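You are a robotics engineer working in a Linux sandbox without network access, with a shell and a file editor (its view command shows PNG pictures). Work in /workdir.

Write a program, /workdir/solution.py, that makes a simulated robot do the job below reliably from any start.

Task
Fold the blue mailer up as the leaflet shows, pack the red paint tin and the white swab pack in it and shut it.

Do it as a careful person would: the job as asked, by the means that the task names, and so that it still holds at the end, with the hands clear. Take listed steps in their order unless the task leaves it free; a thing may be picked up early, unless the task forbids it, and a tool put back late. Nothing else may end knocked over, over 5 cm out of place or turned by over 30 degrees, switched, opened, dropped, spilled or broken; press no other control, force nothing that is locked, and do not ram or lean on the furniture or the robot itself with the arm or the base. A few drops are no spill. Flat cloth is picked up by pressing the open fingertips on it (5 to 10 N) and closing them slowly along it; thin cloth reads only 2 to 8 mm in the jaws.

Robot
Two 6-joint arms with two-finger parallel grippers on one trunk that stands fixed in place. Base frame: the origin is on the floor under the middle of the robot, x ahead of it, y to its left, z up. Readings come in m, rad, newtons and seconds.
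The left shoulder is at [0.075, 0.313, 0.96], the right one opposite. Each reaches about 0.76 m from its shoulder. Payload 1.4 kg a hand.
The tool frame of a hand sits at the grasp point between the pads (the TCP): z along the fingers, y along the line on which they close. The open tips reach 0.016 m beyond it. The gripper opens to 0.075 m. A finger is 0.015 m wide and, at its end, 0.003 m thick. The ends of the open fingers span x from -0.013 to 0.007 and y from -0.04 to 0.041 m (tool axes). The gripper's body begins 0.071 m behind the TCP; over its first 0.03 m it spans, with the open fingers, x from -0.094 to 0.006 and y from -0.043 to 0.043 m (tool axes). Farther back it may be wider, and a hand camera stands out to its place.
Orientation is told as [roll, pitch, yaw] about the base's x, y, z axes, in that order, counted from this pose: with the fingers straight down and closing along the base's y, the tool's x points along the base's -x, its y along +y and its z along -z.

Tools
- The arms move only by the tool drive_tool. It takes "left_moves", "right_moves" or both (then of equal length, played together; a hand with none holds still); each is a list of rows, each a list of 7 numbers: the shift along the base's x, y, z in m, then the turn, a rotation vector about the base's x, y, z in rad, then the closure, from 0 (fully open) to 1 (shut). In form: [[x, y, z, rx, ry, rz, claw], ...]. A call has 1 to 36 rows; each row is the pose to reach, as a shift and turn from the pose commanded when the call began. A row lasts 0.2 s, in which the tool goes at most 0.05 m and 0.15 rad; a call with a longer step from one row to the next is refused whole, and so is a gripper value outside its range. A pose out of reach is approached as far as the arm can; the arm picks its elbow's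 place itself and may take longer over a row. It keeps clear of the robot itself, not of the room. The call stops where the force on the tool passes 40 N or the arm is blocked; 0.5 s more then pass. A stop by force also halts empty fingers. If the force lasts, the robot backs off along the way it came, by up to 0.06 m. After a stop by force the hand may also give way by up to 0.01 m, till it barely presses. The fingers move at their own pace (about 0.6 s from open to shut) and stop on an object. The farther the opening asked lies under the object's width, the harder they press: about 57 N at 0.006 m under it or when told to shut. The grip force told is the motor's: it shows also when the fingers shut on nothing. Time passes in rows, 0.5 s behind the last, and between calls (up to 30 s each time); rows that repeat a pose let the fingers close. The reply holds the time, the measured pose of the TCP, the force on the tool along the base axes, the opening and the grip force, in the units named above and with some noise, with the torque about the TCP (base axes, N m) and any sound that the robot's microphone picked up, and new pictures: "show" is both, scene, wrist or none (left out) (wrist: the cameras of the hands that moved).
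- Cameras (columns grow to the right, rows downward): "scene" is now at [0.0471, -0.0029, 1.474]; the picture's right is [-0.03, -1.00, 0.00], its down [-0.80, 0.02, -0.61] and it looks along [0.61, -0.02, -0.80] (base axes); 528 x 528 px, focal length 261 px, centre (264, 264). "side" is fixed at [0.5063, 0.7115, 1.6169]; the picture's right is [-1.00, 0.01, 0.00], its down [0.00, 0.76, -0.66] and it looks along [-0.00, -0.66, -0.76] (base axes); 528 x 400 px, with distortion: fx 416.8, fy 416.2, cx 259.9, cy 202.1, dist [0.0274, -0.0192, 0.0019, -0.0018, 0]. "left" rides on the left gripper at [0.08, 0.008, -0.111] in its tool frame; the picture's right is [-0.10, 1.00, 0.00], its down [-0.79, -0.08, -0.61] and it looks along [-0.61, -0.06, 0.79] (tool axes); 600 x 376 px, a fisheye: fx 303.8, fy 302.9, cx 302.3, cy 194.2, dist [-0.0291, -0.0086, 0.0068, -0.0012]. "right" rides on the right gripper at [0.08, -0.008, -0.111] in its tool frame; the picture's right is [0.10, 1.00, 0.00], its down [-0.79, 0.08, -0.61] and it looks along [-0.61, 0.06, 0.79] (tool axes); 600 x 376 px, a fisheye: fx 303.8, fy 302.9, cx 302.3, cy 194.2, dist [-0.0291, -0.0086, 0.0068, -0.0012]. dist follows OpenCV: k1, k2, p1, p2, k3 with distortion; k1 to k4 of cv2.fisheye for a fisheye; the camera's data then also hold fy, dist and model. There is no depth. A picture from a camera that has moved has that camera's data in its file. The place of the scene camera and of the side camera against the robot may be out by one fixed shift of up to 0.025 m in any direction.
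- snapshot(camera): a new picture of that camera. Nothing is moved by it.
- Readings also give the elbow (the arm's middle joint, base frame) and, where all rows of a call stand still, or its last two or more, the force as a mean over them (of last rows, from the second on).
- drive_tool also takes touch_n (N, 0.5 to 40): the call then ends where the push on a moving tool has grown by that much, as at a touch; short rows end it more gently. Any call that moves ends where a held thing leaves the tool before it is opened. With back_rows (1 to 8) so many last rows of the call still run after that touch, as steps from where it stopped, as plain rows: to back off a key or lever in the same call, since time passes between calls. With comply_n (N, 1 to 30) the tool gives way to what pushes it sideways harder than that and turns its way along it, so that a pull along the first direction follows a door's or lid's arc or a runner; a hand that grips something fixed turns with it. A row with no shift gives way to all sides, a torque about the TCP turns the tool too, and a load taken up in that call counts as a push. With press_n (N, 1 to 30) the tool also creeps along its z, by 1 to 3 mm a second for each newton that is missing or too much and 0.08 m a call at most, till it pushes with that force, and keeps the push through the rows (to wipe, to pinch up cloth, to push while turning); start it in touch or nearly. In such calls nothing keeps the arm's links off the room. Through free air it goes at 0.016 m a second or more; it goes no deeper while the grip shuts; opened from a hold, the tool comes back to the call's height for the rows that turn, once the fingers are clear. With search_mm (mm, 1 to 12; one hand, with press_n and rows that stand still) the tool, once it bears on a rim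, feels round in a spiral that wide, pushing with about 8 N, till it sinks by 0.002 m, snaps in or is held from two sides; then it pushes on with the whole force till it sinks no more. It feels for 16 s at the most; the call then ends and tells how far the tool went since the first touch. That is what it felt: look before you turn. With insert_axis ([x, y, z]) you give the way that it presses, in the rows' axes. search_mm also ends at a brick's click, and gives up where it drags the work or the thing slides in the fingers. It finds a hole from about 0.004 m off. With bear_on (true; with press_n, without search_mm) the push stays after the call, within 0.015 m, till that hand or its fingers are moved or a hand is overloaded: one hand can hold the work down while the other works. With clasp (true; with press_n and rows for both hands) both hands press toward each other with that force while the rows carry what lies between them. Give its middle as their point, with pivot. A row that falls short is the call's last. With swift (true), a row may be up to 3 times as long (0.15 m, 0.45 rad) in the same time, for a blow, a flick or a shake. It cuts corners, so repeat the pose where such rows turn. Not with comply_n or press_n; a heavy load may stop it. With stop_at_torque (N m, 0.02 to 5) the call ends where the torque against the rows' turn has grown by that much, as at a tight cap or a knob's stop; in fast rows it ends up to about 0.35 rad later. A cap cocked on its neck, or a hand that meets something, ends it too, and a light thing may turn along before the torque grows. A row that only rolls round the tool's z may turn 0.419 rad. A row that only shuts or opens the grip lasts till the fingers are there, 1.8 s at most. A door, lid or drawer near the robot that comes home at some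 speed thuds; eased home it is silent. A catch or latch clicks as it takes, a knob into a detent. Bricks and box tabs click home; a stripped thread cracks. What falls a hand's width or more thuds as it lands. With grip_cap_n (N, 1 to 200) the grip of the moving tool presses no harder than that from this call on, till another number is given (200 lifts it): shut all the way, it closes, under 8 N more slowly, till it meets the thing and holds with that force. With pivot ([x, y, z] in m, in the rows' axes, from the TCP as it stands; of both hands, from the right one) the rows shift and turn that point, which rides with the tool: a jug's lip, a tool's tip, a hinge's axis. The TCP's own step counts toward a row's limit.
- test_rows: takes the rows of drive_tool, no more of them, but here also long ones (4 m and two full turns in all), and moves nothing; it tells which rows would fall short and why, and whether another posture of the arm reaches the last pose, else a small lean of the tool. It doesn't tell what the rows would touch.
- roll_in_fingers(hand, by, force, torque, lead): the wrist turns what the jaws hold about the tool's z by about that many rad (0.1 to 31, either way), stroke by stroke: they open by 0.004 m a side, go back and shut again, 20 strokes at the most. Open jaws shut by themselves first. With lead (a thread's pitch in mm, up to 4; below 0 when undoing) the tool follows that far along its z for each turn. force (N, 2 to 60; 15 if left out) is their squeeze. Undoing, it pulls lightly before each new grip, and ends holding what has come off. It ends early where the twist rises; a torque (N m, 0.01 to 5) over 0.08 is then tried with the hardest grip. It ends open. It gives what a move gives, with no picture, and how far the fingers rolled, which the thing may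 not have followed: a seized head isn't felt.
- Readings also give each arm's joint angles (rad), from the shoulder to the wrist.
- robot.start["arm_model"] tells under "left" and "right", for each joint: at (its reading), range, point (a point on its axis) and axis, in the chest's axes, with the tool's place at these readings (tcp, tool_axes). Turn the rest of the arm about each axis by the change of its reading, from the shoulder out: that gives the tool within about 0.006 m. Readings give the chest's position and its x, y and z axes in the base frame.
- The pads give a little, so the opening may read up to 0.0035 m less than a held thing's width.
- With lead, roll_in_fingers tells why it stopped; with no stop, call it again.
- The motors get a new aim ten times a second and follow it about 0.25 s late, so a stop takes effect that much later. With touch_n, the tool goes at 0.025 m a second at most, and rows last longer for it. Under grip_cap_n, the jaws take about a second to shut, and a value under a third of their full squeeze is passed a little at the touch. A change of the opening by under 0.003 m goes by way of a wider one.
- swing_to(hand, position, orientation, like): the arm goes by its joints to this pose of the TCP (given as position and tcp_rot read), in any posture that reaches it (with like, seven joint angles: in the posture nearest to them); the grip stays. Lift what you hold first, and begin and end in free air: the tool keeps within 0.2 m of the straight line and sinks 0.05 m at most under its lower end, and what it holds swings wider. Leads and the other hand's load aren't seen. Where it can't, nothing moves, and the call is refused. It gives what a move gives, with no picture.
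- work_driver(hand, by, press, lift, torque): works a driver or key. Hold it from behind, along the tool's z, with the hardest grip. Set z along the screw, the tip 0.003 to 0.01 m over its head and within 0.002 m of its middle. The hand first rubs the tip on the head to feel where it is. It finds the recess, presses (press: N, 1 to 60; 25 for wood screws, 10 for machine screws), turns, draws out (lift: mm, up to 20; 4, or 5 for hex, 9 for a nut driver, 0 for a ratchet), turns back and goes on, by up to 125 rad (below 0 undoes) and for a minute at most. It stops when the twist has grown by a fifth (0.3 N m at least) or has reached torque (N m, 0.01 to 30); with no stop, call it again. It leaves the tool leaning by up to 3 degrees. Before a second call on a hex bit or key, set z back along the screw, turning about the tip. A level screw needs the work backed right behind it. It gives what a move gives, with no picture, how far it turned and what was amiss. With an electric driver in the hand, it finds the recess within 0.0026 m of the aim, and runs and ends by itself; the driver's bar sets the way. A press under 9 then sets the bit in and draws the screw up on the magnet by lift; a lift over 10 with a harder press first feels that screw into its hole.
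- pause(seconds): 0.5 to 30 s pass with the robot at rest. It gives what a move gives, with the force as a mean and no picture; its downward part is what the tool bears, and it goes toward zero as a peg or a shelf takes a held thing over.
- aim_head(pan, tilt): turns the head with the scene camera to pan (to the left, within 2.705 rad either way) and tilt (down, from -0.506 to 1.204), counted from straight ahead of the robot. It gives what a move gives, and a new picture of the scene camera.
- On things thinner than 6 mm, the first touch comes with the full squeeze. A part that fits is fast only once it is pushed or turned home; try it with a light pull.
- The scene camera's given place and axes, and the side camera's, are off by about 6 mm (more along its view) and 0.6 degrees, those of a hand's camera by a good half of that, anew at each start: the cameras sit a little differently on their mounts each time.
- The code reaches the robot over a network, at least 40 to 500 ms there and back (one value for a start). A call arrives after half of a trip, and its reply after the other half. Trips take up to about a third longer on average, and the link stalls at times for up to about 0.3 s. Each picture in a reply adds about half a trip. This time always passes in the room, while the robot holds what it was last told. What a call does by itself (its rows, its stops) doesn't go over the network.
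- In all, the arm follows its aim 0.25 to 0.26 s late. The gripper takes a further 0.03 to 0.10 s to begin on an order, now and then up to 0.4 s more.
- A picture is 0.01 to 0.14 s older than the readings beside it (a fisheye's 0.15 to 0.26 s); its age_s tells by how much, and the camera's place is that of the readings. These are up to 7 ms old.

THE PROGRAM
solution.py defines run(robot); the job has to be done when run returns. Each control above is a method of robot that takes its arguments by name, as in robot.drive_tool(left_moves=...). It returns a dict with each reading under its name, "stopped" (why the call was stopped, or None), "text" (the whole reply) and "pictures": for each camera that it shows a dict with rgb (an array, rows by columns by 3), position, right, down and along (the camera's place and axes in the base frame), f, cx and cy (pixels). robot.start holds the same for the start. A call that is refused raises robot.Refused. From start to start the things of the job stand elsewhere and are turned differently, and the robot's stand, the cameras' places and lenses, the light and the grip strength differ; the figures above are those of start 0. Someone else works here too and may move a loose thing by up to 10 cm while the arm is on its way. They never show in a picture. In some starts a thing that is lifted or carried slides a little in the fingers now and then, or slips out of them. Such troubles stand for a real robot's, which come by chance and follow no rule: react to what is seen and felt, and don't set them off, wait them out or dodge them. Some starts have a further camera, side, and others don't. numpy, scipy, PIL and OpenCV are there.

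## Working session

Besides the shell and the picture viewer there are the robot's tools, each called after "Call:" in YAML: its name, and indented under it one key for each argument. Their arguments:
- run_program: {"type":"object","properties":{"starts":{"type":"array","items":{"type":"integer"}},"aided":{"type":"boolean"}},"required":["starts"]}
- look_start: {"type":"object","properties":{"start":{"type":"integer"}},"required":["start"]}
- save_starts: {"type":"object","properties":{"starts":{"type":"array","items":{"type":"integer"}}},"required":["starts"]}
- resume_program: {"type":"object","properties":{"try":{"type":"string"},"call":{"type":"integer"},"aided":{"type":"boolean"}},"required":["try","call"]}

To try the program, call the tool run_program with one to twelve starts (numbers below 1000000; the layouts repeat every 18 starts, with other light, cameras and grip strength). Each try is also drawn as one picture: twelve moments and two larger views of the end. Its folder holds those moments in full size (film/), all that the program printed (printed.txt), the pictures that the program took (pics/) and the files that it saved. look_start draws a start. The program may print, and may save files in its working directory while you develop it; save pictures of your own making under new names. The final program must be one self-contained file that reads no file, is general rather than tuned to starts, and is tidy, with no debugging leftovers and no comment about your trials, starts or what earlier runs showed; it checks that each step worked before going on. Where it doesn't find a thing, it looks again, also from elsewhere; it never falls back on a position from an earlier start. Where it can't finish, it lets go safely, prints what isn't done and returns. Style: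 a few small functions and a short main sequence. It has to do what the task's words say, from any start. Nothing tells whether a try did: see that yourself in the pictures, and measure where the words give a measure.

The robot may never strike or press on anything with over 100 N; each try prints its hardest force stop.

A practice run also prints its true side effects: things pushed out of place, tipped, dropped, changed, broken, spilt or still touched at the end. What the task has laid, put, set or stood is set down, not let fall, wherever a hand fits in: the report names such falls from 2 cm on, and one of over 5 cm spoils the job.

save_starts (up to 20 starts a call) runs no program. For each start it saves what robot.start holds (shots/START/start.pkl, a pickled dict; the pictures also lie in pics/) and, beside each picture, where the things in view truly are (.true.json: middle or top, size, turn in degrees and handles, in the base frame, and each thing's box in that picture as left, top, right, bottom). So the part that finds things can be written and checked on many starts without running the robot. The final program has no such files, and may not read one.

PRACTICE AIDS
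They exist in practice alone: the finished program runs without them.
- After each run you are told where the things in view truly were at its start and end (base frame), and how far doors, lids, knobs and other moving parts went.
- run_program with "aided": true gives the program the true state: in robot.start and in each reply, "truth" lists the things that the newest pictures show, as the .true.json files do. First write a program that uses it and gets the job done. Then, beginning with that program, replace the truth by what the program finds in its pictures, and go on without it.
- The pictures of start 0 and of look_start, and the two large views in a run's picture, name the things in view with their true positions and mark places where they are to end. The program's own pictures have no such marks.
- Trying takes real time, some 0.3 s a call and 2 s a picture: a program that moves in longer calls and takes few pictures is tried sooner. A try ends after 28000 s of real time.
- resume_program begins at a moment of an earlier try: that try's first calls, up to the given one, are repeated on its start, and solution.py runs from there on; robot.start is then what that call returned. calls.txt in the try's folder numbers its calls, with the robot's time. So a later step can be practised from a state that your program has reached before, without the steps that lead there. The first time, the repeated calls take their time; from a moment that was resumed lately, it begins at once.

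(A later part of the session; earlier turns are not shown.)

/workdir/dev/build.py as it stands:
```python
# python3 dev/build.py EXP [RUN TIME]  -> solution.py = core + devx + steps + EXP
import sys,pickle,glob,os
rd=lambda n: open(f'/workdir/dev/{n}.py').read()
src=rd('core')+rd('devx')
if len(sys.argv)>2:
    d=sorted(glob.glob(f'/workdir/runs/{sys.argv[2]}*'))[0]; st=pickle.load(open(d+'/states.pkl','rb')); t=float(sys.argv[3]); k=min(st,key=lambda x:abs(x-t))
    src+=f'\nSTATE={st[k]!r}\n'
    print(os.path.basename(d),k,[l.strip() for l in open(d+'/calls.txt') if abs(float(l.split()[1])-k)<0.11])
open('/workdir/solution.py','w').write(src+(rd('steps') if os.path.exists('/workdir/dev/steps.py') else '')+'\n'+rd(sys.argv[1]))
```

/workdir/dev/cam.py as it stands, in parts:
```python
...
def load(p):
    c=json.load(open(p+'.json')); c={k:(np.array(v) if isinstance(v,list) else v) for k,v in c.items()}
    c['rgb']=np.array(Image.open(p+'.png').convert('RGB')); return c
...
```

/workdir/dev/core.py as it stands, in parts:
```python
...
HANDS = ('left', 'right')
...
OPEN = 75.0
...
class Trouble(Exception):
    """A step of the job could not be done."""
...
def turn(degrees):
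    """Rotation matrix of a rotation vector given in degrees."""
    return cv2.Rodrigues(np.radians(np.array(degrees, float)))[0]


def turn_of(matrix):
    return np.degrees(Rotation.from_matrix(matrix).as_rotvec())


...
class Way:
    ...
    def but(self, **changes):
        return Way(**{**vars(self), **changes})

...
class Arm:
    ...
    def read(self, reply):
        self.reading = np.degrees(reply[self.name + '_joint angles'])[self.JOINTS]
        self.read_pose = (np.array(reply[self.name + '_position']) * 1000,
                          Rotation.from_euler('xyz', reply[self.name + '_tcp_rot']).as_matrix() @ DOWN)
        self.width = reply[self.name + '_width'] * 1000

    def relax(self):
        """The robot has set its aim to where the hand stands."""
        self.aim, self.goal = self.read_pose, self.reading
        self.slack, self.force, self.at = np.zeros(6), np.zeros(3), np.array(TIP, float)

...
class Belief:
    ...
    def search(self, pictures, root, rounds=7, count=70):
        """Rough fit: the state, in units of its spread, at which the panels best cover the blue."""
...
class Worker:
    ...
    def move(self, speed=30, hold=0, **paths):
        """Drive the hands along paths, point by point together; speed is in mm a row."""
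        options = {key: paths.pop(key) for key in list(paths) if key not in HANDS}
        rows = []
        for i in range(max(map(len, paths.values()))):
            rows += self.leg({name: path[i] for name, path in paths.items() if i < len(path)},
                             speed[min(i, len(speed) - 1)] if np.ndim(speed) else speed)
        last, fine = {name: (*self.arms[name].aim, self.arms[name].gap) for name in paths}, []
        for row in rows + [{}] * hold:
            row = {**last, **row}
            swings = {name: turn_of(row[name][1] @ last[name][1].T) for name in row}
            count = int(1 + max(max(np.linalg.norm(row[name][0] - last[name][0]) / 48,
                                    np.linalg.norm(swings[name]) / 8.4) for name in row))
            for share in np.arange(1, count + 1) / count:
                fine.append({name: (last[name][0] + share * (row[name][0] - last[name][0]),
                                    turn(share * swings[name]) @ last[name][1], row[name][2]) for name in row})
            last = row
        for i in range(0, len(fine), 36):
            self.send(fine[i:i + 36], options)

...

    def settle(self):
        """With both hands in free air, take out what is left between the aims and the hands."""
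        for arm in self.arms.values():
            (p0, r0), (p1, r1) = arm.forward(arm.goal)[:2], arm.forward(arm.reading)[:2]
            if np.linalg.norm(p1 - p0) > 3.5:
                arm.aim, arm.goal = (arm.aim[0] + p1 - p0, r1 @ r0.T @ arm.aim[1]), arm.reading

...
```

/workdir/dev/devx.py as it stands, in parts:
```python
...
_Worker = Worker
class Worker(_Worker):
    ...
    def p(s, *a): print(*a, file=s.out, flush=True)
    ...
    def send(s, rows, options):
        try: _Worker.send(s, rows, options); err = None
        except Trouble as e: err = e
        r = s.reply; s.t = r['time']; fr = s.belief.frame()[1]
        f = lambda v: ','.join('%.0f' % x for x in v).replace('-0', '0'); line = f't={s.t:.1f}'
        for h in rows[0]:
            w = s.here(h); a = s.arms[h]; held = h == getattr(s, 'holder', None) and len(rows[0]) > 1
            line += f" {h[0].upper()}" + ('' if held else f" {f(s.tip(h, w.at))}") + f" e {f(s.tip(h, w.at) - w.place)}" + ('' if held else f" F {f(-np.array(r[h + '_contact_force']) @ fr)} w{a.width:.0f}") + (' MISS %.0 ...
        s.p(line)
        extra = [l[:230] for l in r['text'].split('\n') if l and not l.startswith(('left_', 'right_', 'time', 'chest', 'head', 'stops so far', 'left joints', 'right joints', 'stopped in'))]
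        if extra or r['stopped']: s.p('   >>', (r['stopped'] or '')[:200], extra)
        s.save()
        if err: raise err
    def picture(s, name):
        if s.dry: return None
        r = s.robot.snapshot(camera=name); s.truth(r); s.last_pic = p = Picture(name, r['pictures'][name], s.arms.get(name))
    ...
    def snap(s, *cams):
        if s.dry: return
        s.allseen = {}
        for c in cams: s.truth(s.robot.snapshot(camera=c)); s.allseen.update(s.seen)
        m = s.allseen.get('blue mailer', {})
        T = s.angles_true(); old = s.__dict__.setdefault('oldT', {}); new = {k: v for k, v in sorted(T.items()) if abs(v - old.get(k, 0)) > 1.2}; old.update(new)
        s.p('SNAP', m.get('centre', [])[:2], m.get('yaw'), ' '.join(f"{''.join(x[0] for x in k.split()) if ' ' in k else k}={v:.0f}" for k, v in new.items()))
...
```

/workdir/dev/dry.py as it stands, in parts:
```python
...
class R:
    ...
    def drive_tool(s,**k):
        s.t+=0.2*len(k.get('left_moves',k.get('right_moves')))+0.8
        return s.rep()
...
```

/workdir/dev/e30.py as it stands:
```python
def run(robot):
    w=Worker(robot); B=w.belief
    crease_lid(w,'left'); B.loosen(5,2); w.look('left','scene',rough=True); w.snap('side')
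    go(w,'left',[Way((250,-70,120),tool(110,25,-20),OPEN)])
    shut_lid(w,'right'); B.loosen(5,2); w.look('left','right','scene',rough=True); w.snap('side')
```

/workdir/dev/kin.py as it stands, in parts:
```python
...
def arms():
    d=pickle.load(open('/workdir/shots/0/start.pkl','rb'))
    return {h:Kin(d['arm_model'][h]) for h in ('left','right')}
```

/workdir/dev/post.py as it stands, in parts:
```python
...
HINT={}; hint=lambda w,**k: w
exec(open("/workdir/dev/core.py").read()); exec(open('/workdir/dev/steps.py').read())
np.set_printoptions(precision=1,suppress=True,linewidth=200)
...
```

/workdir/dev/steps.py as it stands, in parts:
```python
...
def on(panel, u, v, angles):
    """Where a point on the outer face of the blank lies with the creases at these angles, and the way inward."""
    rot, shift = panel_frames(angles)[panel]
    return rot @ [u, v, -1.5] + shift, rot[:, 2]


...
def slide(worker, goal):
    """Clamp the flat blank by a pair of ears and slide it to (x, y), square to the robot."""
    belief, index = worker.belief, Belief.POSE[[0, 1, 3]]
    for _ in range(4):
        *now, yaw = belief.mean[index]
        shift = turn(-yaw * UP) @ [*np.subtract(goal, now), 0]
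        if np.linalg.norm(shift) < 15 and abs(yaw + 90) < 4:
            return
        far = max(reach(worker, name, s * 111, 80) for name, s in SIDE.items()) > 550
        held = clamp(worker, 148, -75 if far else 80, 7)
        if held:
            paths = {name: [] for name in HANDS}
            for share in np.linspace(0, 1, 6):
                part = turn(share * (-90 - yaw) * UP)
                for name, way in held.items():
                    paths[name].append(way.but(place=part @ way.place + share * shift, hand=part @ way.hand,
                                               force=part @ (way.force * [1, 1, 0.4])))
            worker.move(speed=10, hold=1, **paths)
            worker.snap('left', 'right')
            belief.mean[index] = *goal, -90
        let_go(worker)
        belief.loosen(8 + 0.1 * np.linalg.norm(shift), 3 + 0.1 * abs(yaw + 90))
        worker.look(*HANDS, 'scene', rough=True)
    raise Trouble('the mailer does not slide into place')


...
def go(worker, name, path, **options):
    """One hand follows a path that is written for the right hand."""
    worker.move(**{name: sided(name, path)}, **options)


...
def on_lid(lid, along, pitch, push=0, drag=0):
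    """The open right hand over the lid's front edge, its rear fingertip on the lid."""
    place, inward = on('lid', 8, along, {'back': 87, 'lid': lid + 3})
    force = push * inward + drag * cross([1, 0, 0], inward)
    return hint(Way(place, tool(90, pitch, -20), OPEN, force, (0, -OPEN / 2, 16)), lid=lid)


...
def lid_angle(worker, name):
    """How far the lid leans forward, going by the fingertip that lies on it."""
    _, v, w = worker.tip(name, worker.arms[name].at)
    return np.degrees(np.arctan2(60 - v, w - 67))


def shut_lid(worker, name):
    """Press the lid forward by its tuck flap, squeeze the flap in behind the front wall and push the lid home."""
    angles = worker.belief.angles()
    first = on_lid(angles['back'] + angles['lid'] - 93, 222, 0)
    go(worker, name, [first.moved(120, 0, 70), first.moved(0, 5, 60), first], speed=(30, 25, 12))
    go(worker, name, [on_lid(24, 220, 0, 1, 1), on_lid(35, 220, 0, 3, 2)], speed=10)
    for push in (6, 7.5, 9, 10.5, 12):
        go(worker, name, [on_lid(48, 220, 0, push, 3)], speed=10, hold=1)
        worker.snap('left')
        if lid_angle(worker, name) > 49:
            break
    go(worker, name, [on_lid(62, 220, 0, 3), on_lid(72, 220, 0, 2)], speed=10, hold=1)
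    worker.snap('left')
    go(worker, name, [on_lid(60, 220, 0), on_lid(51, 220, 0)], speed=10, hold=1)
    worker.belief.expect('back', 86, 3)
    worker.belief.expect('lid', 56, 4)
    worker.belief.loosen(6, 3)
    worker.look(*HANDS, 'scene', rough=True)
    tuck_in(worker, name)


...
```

```bash
cd /workdir; ls runs/067_start10/ runs/067_start10/pics | tr '\n' ' ' | cut -c1-1500; echo; python3 - <<'E'
import glob,json,pickle
for f in sorted(glob.glob('runs/067_start10/look*.pkl')):
    d=pickle.load(open(f,'rb')); print(f[-16:],d['T'])
E
cut -c1-170 runs/064_start10/out.txt | head -30
```

```text
runs/067_start10/: calls.txt film film.png look0565.1_1.pkl look0594.8_2.pkl look0624.5_3.pkl out.txt pics printed.txt solution.py states.pkl  runs/067_start10/pics: 316_side.json 316_side.png 318_side.json 318_side.png 320_left.json 320_left.png 321_scene.json 321_scene.png 322_side.json 322_side.png 327_left.json 327_left.png 329_left.json 329_left.png 331_left.json 331_left.png 333_left.json 333_left.png 335_left.json 335_left.png 337_left.json 337_left.png 339_left.json 339_left.png 340_right.json 340_right.png 341_scene.json 341_scene.png 343_left.json 343_left.png 344_right.json 344_right.png 346_left.json 346_left.png 347_right.json 347_right.png 349_left.json 349_left.png 350_right.json 350_right.png 352_left.json 352_left.png 353_right.json 353_right.png 355_left.json 355_left.png 356_right.json 356_right.png 358_left.json 358_left.png 359_right.json 359_right.png 360_scene.json 360_scene.png 361_side.json 361_side.png 

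look0565.1_1.pkl {'left wing': 94.0, 'left top': 78.4, 'left outer': 89.7, 'left inner': 100.9, 'left front ear': 89.5, 'right wing': 94.4, 'right top': 80.9, 'right outer': 89.6, 'right inner': 98.4, 'lid': 12.6, 'right front ear': 89.5, 'tuck': 56.8, 'base': 0}
look0594.8_2.pkl {'tuck': 53.6, 'lid': 35.1, 'right wing': 94.4, 'right top': 80.9, 'left wing': 94.0, 'front': 84.1, 'right front ear': 89.5, 'right inner': 98.4, 'right outer': 89.6, 'left top': 78.4, 'back': 91.2, 'left inner': 100.9, 'base': 0}
look0624.5_3.pkl {'right wing': 94.2, 'left top': 78.4, 'right top': 80.9, 'left wing': 93.8, 'left front ear': 89.5, 'left outer': 89.7, 'left inner': 100.9, 'right outer': 89.6, 'right inner': 98.4, 'right front ear': 89.5, 'tuck': 53.7, 'lid': 19.2, 'base': 0}
t=555.6 L -62,-44,108 e -6,-17,-32 F -3,-3,0 w2 MISS 4
SNAP [0.375, 0.013] -90.0 back=84 base=5 front=84 lfe=90 li=100 lo=90 lt=79 lw=94 lid=84 rfe=90 ri=98 rt=81 rw=94 tuck=-23
t=560.7 L -56,24,161 e -1,-5,-16 F 0,3,0 w2 MISS 1
t=566.0 L -207,-1,109 e -2,-1,-1 F 1,2,-1 w0 MISS 4
LOOK ('left', 'right', 'scene') [59, 48, 275] [406.1  -1.9 740.7 -88.9] true [0.399, -0.005, 0.741] -92.0 front=87/84.2 back=89/84.1 lid=33/45.7 tuck=55/7.1 lfe=77/89.5 l
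SNAP [0.399, -0.005] -92.0 base=0 lid=46 ro=90 tuck=7
t=573.0 L -245,0,109 e 0,0,-1 F 1,5,0 w0
t=577.7 R 10,14,155 e 2,1,2 F 1,-2,-1 w75
t=581.4 R 16,-31,82 e 8,4,-6 F 0,-1,-4 w75
SNAP [0.391, -0.005] -93.0 lid=88 rbe=90 tuck=-27
t=585.8 R 13,-20,120 e 5,-4,-6 F -1,3,0 w75
LOOK ('left', 'right', 'scene') [88, 46, 255] [397.8  -2.3 740.9 -92.4] true [0.391, -0.004, 0.741] -93.0 front=87/84.2 back=83/84.6 lid=52/62.9 tuck=53/-5.6 lfe=77/89.5 
t=591.8 R 11,-68,115 e 3,0,-2 F 1,-3,1 w75
SNAP [0.391, -0.004] -93.0 lid=54 tuck=-5
t=597.4 R 7,-40,96 e -1,4,2 F 3,-2,-2 w48
SNAP [0.394, -0.004] -94.0 lid=62 tuck=-14
t=602.0 R 4,-46,79 e -4,5,7 F 1,0,-4 w56
SNAP [0.397, -0.005] -95.0 lid=70
t=607.0 R 10,-15,89 e 3,3,0 F 0,1,-2 w75
SNAP [0.393, -0.005] -96.0 lid=82 tuck=-13
t=611.9 R 11,-17,65 e 3,4,-3 F -1,1,-4 w75
SNAP [0.393, -0.005] -96.0 lid=99 tuck=-37
t=618.0 R 202,10,117 e -3,9,7 F 2,-4,-1 w2
LOOK ('left', 'right', 'scene') [0, 0, 5] [400.3  -2.2 740.9 -91.9] true [0.45, -0.165, 0.745] -112.0 front=87/83.9 back=83/84.7 lid=88/70.6 tuck=90/-48.4 lfe=77/89.5 lbe
SNAP [0.45, -0.165] -112.0 base=2 lid=71 tuck=-48
```

```bash
cd /workdir; cut -c1-150 runs/036_start10/out.txt | head -30; python3 dev/mon.py 067 3 0.9 left@1,6 side@1 left@7,8,9
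```

```text
t=114.3 l at [-206.4   -0.   111. ] err [-1.3  0.1  1. ] F [-1.1 -2.1 -0.8] w0.0 
t=114.3 r at [205.    0.8 111.1] err [0.1 0.6 1. ] F [ 0.5 -1.4 -0.9] w0.0 
LOOK ('left', 'right', 'scene') [124, 127, 166] [295.5   4.  740.4 -85.2] true [0.288, 0.004, 0.741] -85.0 back=81/? lid=3/? lbe=-7/-7.4 rbe=-6/-7.4 r
t=121.7 l at [-79.6  44.7  12.6] err [ 0.6 -0.2  0.6] F [ 2.1 -0.1 -2.3] w0.0 
t=121.7 r at [81.1 44.6 10.7] err [ 1.3 -0.6 -1.5] F [-1.7  1.2 -3.1] w0.0 
t=125.8 l at [-60.3 189.   12.3] err [ 0.2 -1.1  0.4] F [ 1.1  3.6 -2.2] w0.0 
t=125.8 r at [ 96.9 177.4  13. ] err [-2.   0.4  0.8] F [ 0.3  3.  -1.3] w0.0 
t=128.6 l at [-205.9   -1.2  109.4] err [-0.8 -1.1 -0.5] F [-1.   0.2  3. ] w0.0 
t=128.6 r at [204.9   0.3 109.1] err [-0.1  0.  -1.1] F [0.4 0.4 1.6] w0.0 
LOOK ('left', 'right', 'scene') [126, 121, 189] [420.3   3.3 740.4 -90. ] true [0.412, 0.003, 0.741] -90.0 back=81/? lid=3/? lbe=-7/-7.4 rbe=-6/-7.4 r
t=138.2 l at [-45.2 147.5 181.1] err [-0.2 -0.7 -1.1] F [ 1.4  3.9 -0.5] w0.0 
t=138.2 r at [  48.8 -141.    99.8] err [-1.  -1.2 -0.3] F [-1.5 -0.5  0.4] w62.4 
SNAP [0.413, 0.003, 0.746] -91.0 4 {'tuck': -1.2, 'back': 67.5, 'right wing': 26.8, 'left back ear': -7.4}
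t=143.7 r at [ 50.8 -81.8   6.4] err [1.  0.1 1.2] F [ 0.7  1.  -3. ] w50.0 
SNAP [0.422, 0.004, 0.742] -90.0 0 {'tuck': -1.2, 'back': 64.5, 'right back ear': -7.4, 'right wing': 26.8}
t=149.9 l at [-51.4  -1.3  69. ] err [-1.3 -1.2 -0.7] F [3.3 5.5 0.1] w0.0 
SNAP [0.422, 0.004, 0.741] -90.0 0 {'back': 64.5, 'left back ear': -7.4}
t=155.0 l at [-27.4  -4.1  -0.9] err [0. 0. 0.] F [  0.4   0.3 -17.6] w0.0 
t=155.0 r at [ 53.6 -50.4  30.1] err [0. 0. 0.] F [ 0.3 -0.3  1.6] w50.0 
   >>  ['left hand out of reach, approached as far as the arm can: row 13 (row 13: the arm would meet the other arm; short by 0.013 m and 0.035 rad)']
SNAP [0.423, 0.004, 0.741] -90.0 0 {'back': 64.5, 'left back ear': -7.4, 'right back ear': -7.4}
t=157.7 r at [ 53.2 -49.1  31.4] err [0. 0. 0.] F [1.  0.1 1.3] w47.0 
   >>  ['right hand out of reach, approached as far as the arm can: row 1 (row 1: the arm would meet the other arm; short by 0.014 m and 0.035 rad)']
SNAP [0.423, 0.004, 0.741] -90.0 0 {'back': 64.5, 'left back ear': -7.4, 'right back ear': -7.4}
t=160.4 r at [ 51.8 -48.2  36.2] err [0. 0. 0.] F [-0.6  0.6  1. ] w33.0 
   >>  ['right hand out of reach, approached as far as the arm can: row 1 (row 1: the arm would meet the other arm; short by 0.01 m and 0.052 rad)']
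t=165.6 l at [-155.3  -21.9    2.2] err [0. 0. 0.] F [-0.8 -1.9 -4.9] w0.0 
t=165.6 r at [  47.5 -130.3   76.9] err [0. 0. 0.] F [-1.8  0.6  0.7] w0.0 
   >> stopped in row 22 (left hand): the force on the tool passed its limit at 43 N (the readings are from after the stop); the commanded pose is now 
LOOK ('right', 'scene') [24, 47] [420.4   3.9 740.5 -90. ] true [0.416, 0.011, 0.742] -90.0 front=9/0.3 back=80/64.8 lid=4/? lbe=-7/-7.4 rbe=-6/? rw=2
```

View /workdir/pics/a.png

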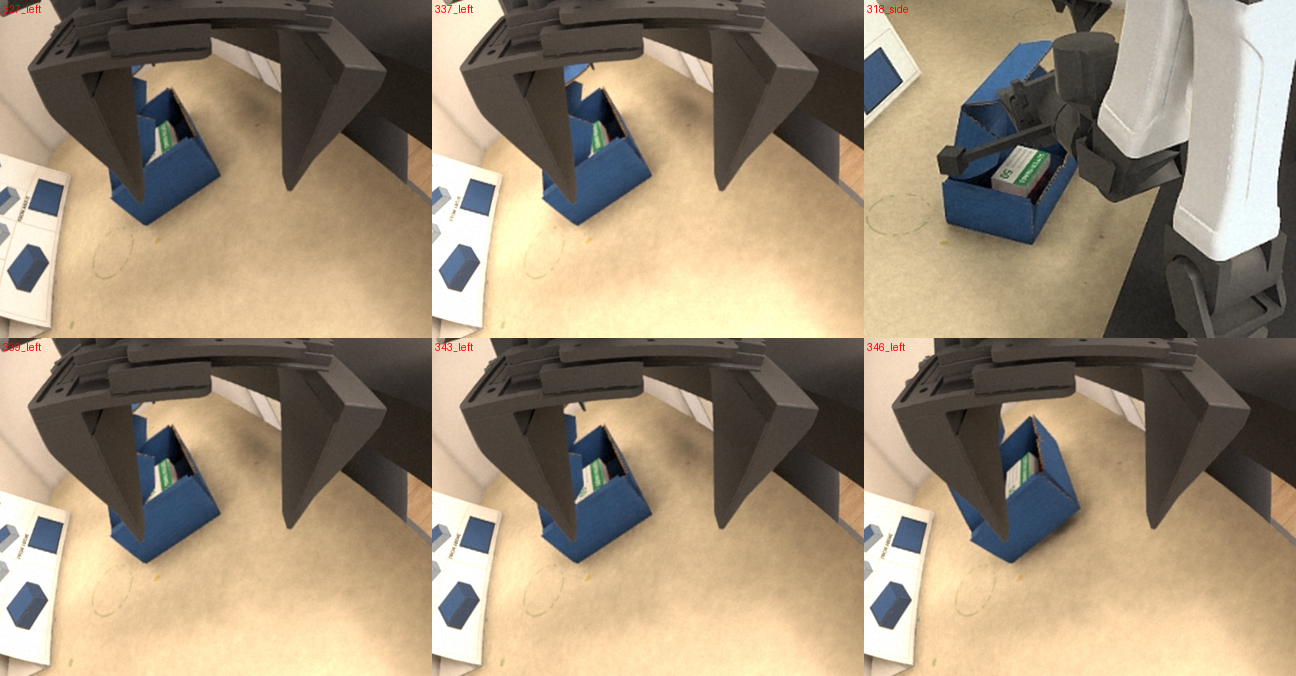

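```bash
cd /workdir; python3 - <<'E'
s=open('dev/steps.py').read()
a=s.index("    for push in (6, 7.5, 9, 10.5, 12):"); b=s.index("    go(worker, name, [on_lid(62, 220, 0, 3)")
s=s[:a]+'''    for push in (12, 16, 19, 22, 25, 28):
        way = on_lid(min(45, lid_angle(worker, name) + 5), 226, 0)
        go(worker, name, [way.but(force=(0, -0.22 * push, -push))], speed=10, hold=1)
        worker.snap('side'); worker.p('LID', push, lid_angle(worker, name))
        if lid_angle(worker, name) > 52:
            break
'''+s[b:]
s=s.replace("- 93, 222, 0)","- 93, 228, 0)").replace("on_lid(24, 220, 0, 1, 1), on_lid(35, 220, 0, 3, 2)","on_lid(24, 226, 0, 1, 1), on_lid(35, 226, 0, 3, 2)")
s=s.replace("[on_lid(62, 220, 0, 3), on_lid(72, 220, 0, 2)]","[on_lid(72, 226, 0, 3), on_lid(80, 226, 0, 2)]").replace("[on_lid(60, 220, 0), on_lid(51, 220, 0)]","[on_lid(60, 226, 0), on_lid(51, 226, 0)]")
s=s.replace("worker.snap('left', 'right')\n    for part","worker.snap('side', 'right')\n    for part")
open('dev/steps.py','w').write(s)
E
sed -i 's/Way((250,-70,120),tool(110,25,-20),OPEN)/Way((230,-30,70),tool(90,0,-30),OPEN)/' dev/e30.py
python3 dev/build.py e30 063 551.3
```

```text
063_start10 551.3 ['260 551.3 s drive_tool']
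```

Call:
resume_program:
  try: "063_start10"
  call: 260
  aided: true

```text
start 10: the program crashed; ended at 593 s after 23 calls; force stops 0; side effects: kit box lid is still touched; kit box flap is still touched; picture: runs/068_start10/film.png
truly, at the start (base frame, m): blue mailer middle [0.344, -0.004, 0.741], turned -76.0 degrees; red paint tin middle [0.382, 0.308, 0.749], turned 156.0 degrees; blue mailer inside top [0.348, -0.003, 0.743], turned -76.0 degrees; white swab pack middle [0.27, -0.332, 0.75], turned -10.0 degrees; blue mailer right wall top middle [0.385, -0.166, 0.741], turned to 0.0 degrees (shut 90.0, open 0.0); blue mailer right inner wall middle [0.394, -0.2, 0.741], turned to 0.0 degrees (shut 90.0, open 0.0); blue mailer right outer wall middle [0.376, -0.131, 0.741], turned to -0.0 degrees (shut 90.0, open 0.0); blue mailer right front ear middle [0.287, -0.144, 0.741], turned to -0.0 degrees (shut 90.0, open 0.0); blue mailer right back ear middle [0.461, -0.1, 0.741], turned to 0.0 degrees (shut 90.0, open 0.0); blue mailer left front ear middle [0.227, 0.091, 0.741], turned to -0.0 degrees (shut 90.0, open 0.0); blue mailer left outer wall middle [0.312, 0.123, 0.741], turned to -0.0 degrees (shut 90.0, open 0.0); blue mailer left wall top middle [0.303, 0.157, 0.741], turned to 0.0 degrees (shut 90.0, open 0.0); blue mailer front wall middle [0.256, -0.027, 0.741], turned to 0.0 degrees (shut 90.0, open 0.0); blue mailer left inner wall middle [0.294, 0.192, 0.741], turned to 0.0 degrees (shut 90.0, open 0.0); blue mailer left back ear middle [0.402, 0.135, 0.741], turned to 0.0 degrees (shut 90.0, open 0.0); blue mailer back wall middle [0.433, 0.018, 0.741], turned to -0.0 degrees (shut 90.0, open 0.0)
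truly, at the end (base frame, m): blue mailer middle [0.375, -0.004, 0.741], turned -91.0 degrees; red paint tin middle [0.372, 0.003, 0.752], turned 87.0 degrees; white swab pack middle [0.369, -0.006, 0.772], turned 86.0 degrees; blue mailer tuck flap middle [0.327, -0.003, 0.886], turned to 60.2 degrees (shut 90.0, open 0.0); blue mailer lid middle [0.394, -0.005, 0.849], turned to 40.5 degrees (shut 90.0, open 0.0); blue mailer right lid wing middle [0.374, -0.089, 0.834], turned to 94.4 degrees (shut 90.0, open 0.0); blue mailer front wall middle [0.312, -0.003, 0.774], turned to 84.1 degrees (shut 90.0, open 0.0); blue mailer right wall top middle [0.372, -0.099, 0.807], turned to 80.9 degrees (shut 90.0, open 0.0); blue mailer left lid wing middle [0.378, 0.081, 0.834], turned to 94.0 degrees (shut 90.0, open 0.0); blue mailer right front ear middle [0.336, -0.098, 0.775], turned to 89.5 degrees (shut 90.0, open 0.0); blue mailer right inner wall middle [0.372, -0.095, 0.776], turned to 98.4 degrees (shut 90.0, open 0.0); blue mailer right outer wall middle [0.372, -0.103, 0.774], turned to 89.6 degrees (shut 90.0, open 0.0); blue mailer left wall top middle [0.377, 0.091, 0.807], turned to 78.4 degrees (shut 90.0, open 0.0); blue mailer back wall middle [0.433, -0.005, 0.774], turned to 91.2 degrees (shut 90.0, open 0.0); blue mailer left front ear middle [0.341, 0.092, 0.775], turned to 89.5 degrees (shut 90.0, open 0.0); blue mailer left outer wall middle [0.377, 0.094, 0.774], turned to 89.7 degrees (shut 90.0, open 0.0)
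truly, parts that move: blue mailer right wall top turns from 90 (shut) to 0 (open) degrees: 0 at the start, 0 to 81.1 on the way, 80.9 at the end; blue mailer right inner wall turns from 90 (shut) to 0 (open) degrees: 0 at the start, 0 to 98.4 on the way, 98.4 at the end; blue mailer right outer wall turns from 90 (shut) to 0 (open) degrees: -0 at the start, -0 to 89.6 on the way, 89.6 at the end; blue mailer right front ear turns from 90 (shut) to 0 (open) degrees: -0 at the start, -0 to 89.5 on the way, 89.5 at the end; blue mailer right back ear turns from 90 (shut) to 0 (open) degrees: 0 at the start, 0 to 0 on the way, 0 at the end; blue mailer left front ear turns from 90 (shut) to 0 (open) degrees: -0 at the start, -0 to 89.5 on the way, 89.5 at the end; blue mailer left outer wall turns from 90 (shut) to 0 (open) degrees: -0 at the start, -0 to 89.7 on the way, 89.7 at the end; blue mailer left wall top turns from 90 (shut) to 0 (open) degrees: 0 at the start, 0 to 78.7 on the way, 78.4 at the end
Traceback (most recent call last):
  File "solution.py", line 1359, in run
    shut_lid(w,'right'); B.loosen(5,2); w.look('left','right','scene',rough=True); w.snap('side')
    ~~~~~~~~^^^^^^^^^^^
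  File "solution.py", line 1204, in shut_lid
    go(worker, name, [way.but(force=(0, -0.22 * push, -push))], speed=10, hold=1)
    ~~^^^^^^^^^^^^^^^^^^^^^^^^^^^^^^^^^^^^^^^^^^^^^^^^^^^^^^^^^^^^^^^^^^^^^^^^^^^
  File "solution.py", line 924, in go
    worker.move(**{name: sided(name, path)}, **options)
    ~~~~~~~~~~~^^^^^^^^^^^^^^^^^^^^^^^^^^^^^^^^^^^^^^^^
  File "solution.py", line 498, in move
    self.send(fine[i:i + 36], options)
    ~~~~~~~~~^^^^^^^^^^^^^^^^^^^^^^^^^
  File "solution.py", line 635, in send
    try: _Worker.send(s, rows, options); err = None
         ~~~~~~~~~~~~^^^^^^^^^^^^^^^^^^
  File "solution.py", line 510, in send
    reply = self.reply = self.robot.drive_tool(**moves, **options)
                         ~~~~~~~~~~~~~~~~~~~~~^^^^^^^^^^^^^^^^^^^^
Refused: row 1 steps farther than a row can; nothing moved
```

```bash
cd /workdir; cat $(ls -d runs/* | tail -1)/out.txt | cut -c1-170 | tail -n +9; python3 dev/mon.py last 4 0.75 left@-8: right@-6:-2
```

```text
t=576.2 R 11,43,167 e 3,0,-2 F 1,-4,-1 w75
t=578.5 R 12,3,142 e 4,-2,-9 F 3,-6,-3 w75
t=580.5 R 14,-4,138 e 6,1,-5 F -2,1,-14 w75
SNAP [0.369, -0.005] -91.0 lid=42 tuck=51
LID 12 42.07037335657703
t=582.8 R 15,-7,136 e 7,2,-4 F -2,0,-20 w75
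SNAP [0.369, -0.005] -91.0 lid=44 tuck=50
LID 16 44.504887861619
t=585.2 R 16,-9,131 e 8,0,-8 F -2,1,-23 w76
SNAP [0.369, -0.005] -91.0 
LID 19 46.862891255359045
t=587.5 R 18,-10,130 e 9,-1,-9 F -2,0,-28 w76
SNAP [0.369, -0.005] -91.0 lid=46 tuck=48
LID 22 48.111153974284456
t=589.8 R 18,-10,131 e 10,0,-8 F -5,3,-32 w76
SNAP [0.375, -0.004] -91.0 lid=42 tuck=57
LID 25 47.610530474905815
```

View /workdir/pics/a.png

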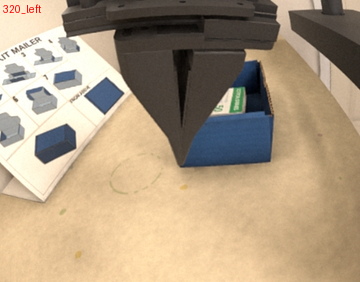

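```bash
cd /workdir; tail -3 runs/068_start10/calls.txt; python3 - <<'E'
s=open('dev/core.py').read()
a=s.index("        last, fine = {name: (*self.arms[name].aim"); b=s.index("    def settle(self):")
s=s[:a]+'''        self.play(rows + [{}] * hold, options)

    def play(self, rows, options):
        """Send rows of aims in calls that the robot accepts. Card that gives way between the fingers
        ends a call early: then go on."""
        moving = {name for row in rows for name in row} or HANDS
        for _ in range(12):
            last, fine = {name: (*arm.aim, arm.gap) for name, arm in self.arms.items()}, []
            stay, last = last, {name: last[name] for name in moving}
            for row in rows:
                row = {**last, **row}
                swings = {name: turn_of(row[name][1] @ last[name][1].T) for name in row}
                count = int(1 + max(max(np.linalg.norm(row[name][0] - last[name][0]) / 48,
                                        np.linalg.norm(swings[name]) / 8.4) for name in row))
                for share in np.arange(1, count + 1) / count:
                    fine.append({name: (last[name][0] + share * (row[name][0] - last[name][0]),
                                        turn(share * swings[name]) @ last[name][1], row[name][2]) for name in row})
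                last = row
            done = self.send(fine[:36], options)
            if done == len(fine):
                return
            rows = fine[done:]
            if self.reply['stopped']:
                moving, rows = HANDS, [{**stay, **row} for row in rows]

    def send(self, rows, options):
        """One call of the robot; returns how many of its rows are done."""
        moves = {}
        for name in rows[0]:
            place, hand = self.arms[name].aim
            moves[name + '_moves'] = [[*map(float, (row[name][0] - place) / 1000),
                                       *map(float, np.radians(turn_of(row[name][1] @ hand.T))),
                                       float(np.clip(1 - row[name][2] / OPEN, 0, 1))] for row in rows]
        reply = self.reply = self.robot.drive_tool(**moves, **options)
        for name, arm in self.arms.items():
            arm.read(reply)
            arm.aim = arm.read_pose if reply['stopped'] else rows[-1].get(name, arm.aim)[:2]
        early = re.search(r'row (\\d+).*left the tool', reply['stopped'] or '')
        if early:
            return max(0, min(int(early[1]), len(rows)) - 2)
        if reply['stopped']:
            for arm in self.arms.values():
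                arm.relax()
        if reply['stopped'] or 'out of reach' in reply['text']:
            raise Trouble('a hand was stopped')
        return len(rows)

'''+s[b:]
open('dev/core.py','w').write(s)
s=open('dev/devx.py').read()
s=s.replace("try: _Worker.send(s, rows, options); err = None","try: done = _Worker.send(s, rows, options); err = None").replace("        if err: raise err\n","        if err: raise err\n        return done\n")
open('dev/devx.py','w').write(s)
s=open('dev/steps.py').read()
s=s.replace("on_lid(24, 226, 0, 1, 1), on_lid(35, 226, 0, 3, 2)","on_lid(24, 226, -8, 1, 1), on_lid(35, 226, -18, 3, 2)")
s=s.replace("(12, 16, 19, 22, 25, 28)","(8, 11, 14, 17, 20)").replace("+ 5), 226, 0)","+ 5), 226, -18)")
s=s.replace("[on_lid(72, 226, 0, 3), on_lid(80, 226, 0, 2)]","[on_lid(72, 226, -10, 3), on_lid(80, 226, -5, 2)]").replace("[on_lid(60, 226, 0), on_lid(51, 226, 0)]","[on_lid(60, 226, -5), on_lid(51, 226, -5)]")
s=s.replace("worker.snap('left', 'right')\n    path = [on_lid","worker.snap('left', 'right')\n    path = [on_lid")
open('dev/steps.py','w').write(s)
E
sed -i 's/Way((230,-30,70),tool(90,0,-30),OPEN)/Way((215,-10,45),tool(90,0,-40),OPEN)/' dev/e30.py
python3 dev/build.py e30 063 551.3
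```

```text
280 589.8 s drive_tool
281 590.7 s snapshot
282 592.1 s drive_tool
063_start10 551.3 ['260 551.3 s drive_tool']
```

Call:
resume_program:
  try: "063_start10"
  call: 260
  aided: true

```text
start 10: the program ran to its end; ended at 634 s after 48 calls; force stops 0; side effects: none; picture: runs/069_start10/film.png
truly, at the start (base frame, m): blue mailer middle [0.344, -0.004, 0.741], turned -76.0 degrees; red paint tin middle [0.382, 0.308, 0.749], turned 156.0 degrees; blue mailer inside top [0.348, -0.003, 0.743], turned -76.0 degrees; white swab pack middle [0.27, -0.332, 0.75], turned -10.0 degrees; blue mailer right wall top middle [0.385, -0.166, 0.741], turned to 0.0 degrees (shut 90.0, open 0.0); blue mailer right inner wall middle [0.394, -0.2, 0.741], turned to 0.0 degrees (shut 90.0, open 0.0); blue mailer right outer wall middle [0.376, -0.131, 0.741], turned to -0.0 degrees (shut 90.0, open 0.0); blue mailer right front ear middle [0.287, -0.144, 0.741], turned to -0.0 degrees (shut 90.0, open 0.0); blue mailer right back ear middle [0.461, -0.1, 0.741], turned to 0.0 degrees (shut 90.0, open 0.0); blue mailer left front ear middle [0.227, 0.091, 0.741], turned to -0.0 degrees (shut 90.0, open 0.0); blue mailer left outer wall middle [0.312, 0.123, 0.741], turned to -0.0 degrees (shut 90.0, open 0.0); blue mailer left wall top middle [0.303, 0.157, 0.741], turned to 0.0 degrees (shut 90.0, open 0.0); blue mailer front wall middle [0.256, -0.027, 0.741], turned to 0.0 degrees (shut 90.0, open 0.0); blue mailer left inner wall middle [0.294, 0.192, 0.741], turned to 0.0 degrees (shut 90.0, open 0.0); blue mailer left back ear middle [0.402, 0.135, 0.741], turned to 0.0 degrees (shut 90.0, open 0.0); blue mailer back wall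 middle [0.433, 0.018, 0.741], turned to -0.0 degrees (shut 90.0, open 0.0)
truly, at the end (base frame, m): blue mailer middle [0.316, 0.02, 0.741], turned -99.0 degrees; red paint tin middle [0.327, 0.023, 0.752], turned 78.0 degrees; blue mailer inside top [0.32, 0.019, 0.743], turned -99.0 degrees; white swab pack middle [0.328, 0.015, 0.772], turned 77.0 degrees; blue mailer left outer wall middle [0.332, 0.117, 0.774], turned to 89.7 degrees (shut 90.0, open 0.0); blue mailer left wall top middle [0.331, 0.114, 0.807], turned to 78.3 degrees (shut 90.0, open 0.0); blue mailer left inner wall middle [0.331, 0.11, 0.776], turned to 100.9 degrees (shut 90.0, open 0.0); blue mailer left front ear middle [0.296, 0.12, 0.775], turned to 89.5 degrees (shut 90.0, open 0.0); blue mailer left lid wing middle [0.343, 0.102, 0.852], turned to 93.8 degrees (shut 90.0, open 0.0); blue mailer right lid wing middle [0.315, -0.066, 0.851], turned to 94.2 degrees (shut 90.0, open 0.0); blue mailer right wall top middle [0.3, -0.074, 0.807], turned to 80.9 degrees (shut 90.0, open 0.0); blue mailer back wall middle [0.373, 0.01, 0.774], turned to 91.2 degrees (shut 90.0, open 0.0); blue mailer lid middle [0.352, 0.014, 0.86], turned to 20.5 degrees (shut 90.0, open 0.0); blue mailer right outer wall middle [0.299, -0.077, 0.774], turned to 89.6 degrees (shut 90.0, open 0.0); blue mailer right inner wall middle [0.301, -0.07, 0.776], turned to 98.4 degrees (shut 90.0, open 0.0); blue mailer front wall middle [0.254, 0.03, 0.774], turned to 83.9 degrees (shut 90.0, open 0.0)
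truly, parts that move: blue mailer right wall top turns from 90 (shut) to 0 (open) degrees: 0 at the start, 0 to 81.1 on the way, 80.9 at the end; blue mailer right inner wall turns from 90 (shut) to 0 (open) degrees: 0 at the start, 0 to 98.4 on the way, 98.4 at the end; blue mailer right outer wall turns from 90 (shut) to 0 (open) degrees: -0 at the start, -0 to 89.6 on the way, 89.6 at the end; blue mailer right front ear turns from 90 (shut) to 0 (open) degrees: -0 at the start, -0 to 89.5 on the way, 89.5 at the end; blue mailer right back ear turns from 90 (shut) to 0 (open) degrees: 0 at the start, 0 to 0 on the way, 0 at the end; blue mailer left front ear turns from 90 (shut) to 0 (open) degrees: -0 at the start, -0 to 89.5 on the way, 89.5 at the end; blue mailer left outer wall turns from 90 (shut) to 0 (open) degrees: -0 at the start, -0 to 89.7 on the way, 89.7 at the end; blue mailer left wall top turns from 90 (shut) to 0 (open) degrees: 0 at the start, 0 to 78.7 on the way, 78.3 at the end
```

```bash
cd /workdir; cat $(ls -d runs/* | tail -1)/out.txt | cut -c1-170 | tail -n +9; python3 dev/mon.py last 4 0.75 left@-8: right@-6:-2
```

```text
t=576.1 R 11,43,167 e 3,0,-2 F 2,-3,-1 w75
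t=578.1 R 11,10,151 e 3,5,0 F -2,2,-3 w75
t=579.8 R 11,8,152 e 3,4,1 F -1,1,-13 w75
SNAP [0.366, -0.005] -90.0 lid=29 tuck=50
LID 8 31.36738888889207
t=582.3 R 12,6,151 e 4,3,2 F 0,-2,-19 w75
SNAP [0.366, -0.005] -90.0 tuck=49
LID 11 32.45062893016637
t=584.5 R 13,4,150 e 5,3,2 F -1,0,-20 w75
SNAP [0.366, -0.005] -90.0 lid=30
LID 14 33.98032602009224
t=586.8 R 13,2,150 e 5,3,3 F -1,-2,-21 w75
SNAP [0.366, -0.005] -90.0 tuck=47
LID 17 35.063088921503535
t=589.1 R 14,1,147 e 5,4,2 F -1,-2,-26 w75
SNAP [0.366, -0.005] -90.0 lid=32
LID 20 36.491945121379125
t=593.0 R 2,-12,126 e -6,26,40 F -3,3,-16 w75
SNAP [0.375, 0.004] -93.0 lid=51 tuck=46
t=595.4 R 1,-2,135 e -7,13,3 F 1,-1,-2 w75
   >> stopped in row 4 (right hand): the held thing left the tool; the commanded pose is now the measured one []
t=597.4 L -216,-10,44 e -1,0,-1 F 0,3,-1 w75 R 3,-8,136 e -5,8,4 F -1,2,0 w75
LOOK ('left', 'right', 'scene') [64, 68, 270] [375.5   5.7 741.3 -91.9] true [0.369, 0.004, 0.741] -93.0 front=87/84.1 back=89/? lid=47/44.1 tuck=44/45.9 lfe=78/89.5 lbe=
t=605.3 R 7,-68,123 e -1,-4,6 F 2,-2,-4 w75
SNAP [0.379, 0.008] -96.0 lid=44 tuck=62
t=609.5 R -2,-17,125 e -10,23,31 F 0,2,-11 w57
SNAP [0.374, 0.017] -101.0 base=7 lid=31 tuck=108
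t=613.2 R -7,-15,109 e -14,32,37 F -2,1,-11 w58
SNAP [0.381, 0.019] -104.0 base=16 lid=49 tuck=106
t=617.3 R 2,9,119 e -6,23,31 F -2,4,-12 w73
SNAP [0.361, 0.027] -104.0 base=0 lid=35 tuck=61
t=621.6 R 2,25,107 e -6,42,39 F -3,1,-16 w74
SNAP [0.361, 0.027] -104.0 lid=26 tuck=87
t=628.0 R 209,-4,186 e 4,-5,-4 F 1,-2,-1 w0
LOOK ('left', 'right', 'scene') [38, 31, 74] [372.9  16.  741.2 -90.2] true [0.316, 0.02, 0.741] -99.0 front=87/83.9 back=89/91.2 lid=89/20.5 tuck=89/? lfe=77/89.5 lbe=92
SNAP [0.316, 0.02] -99.0 lid=20
```

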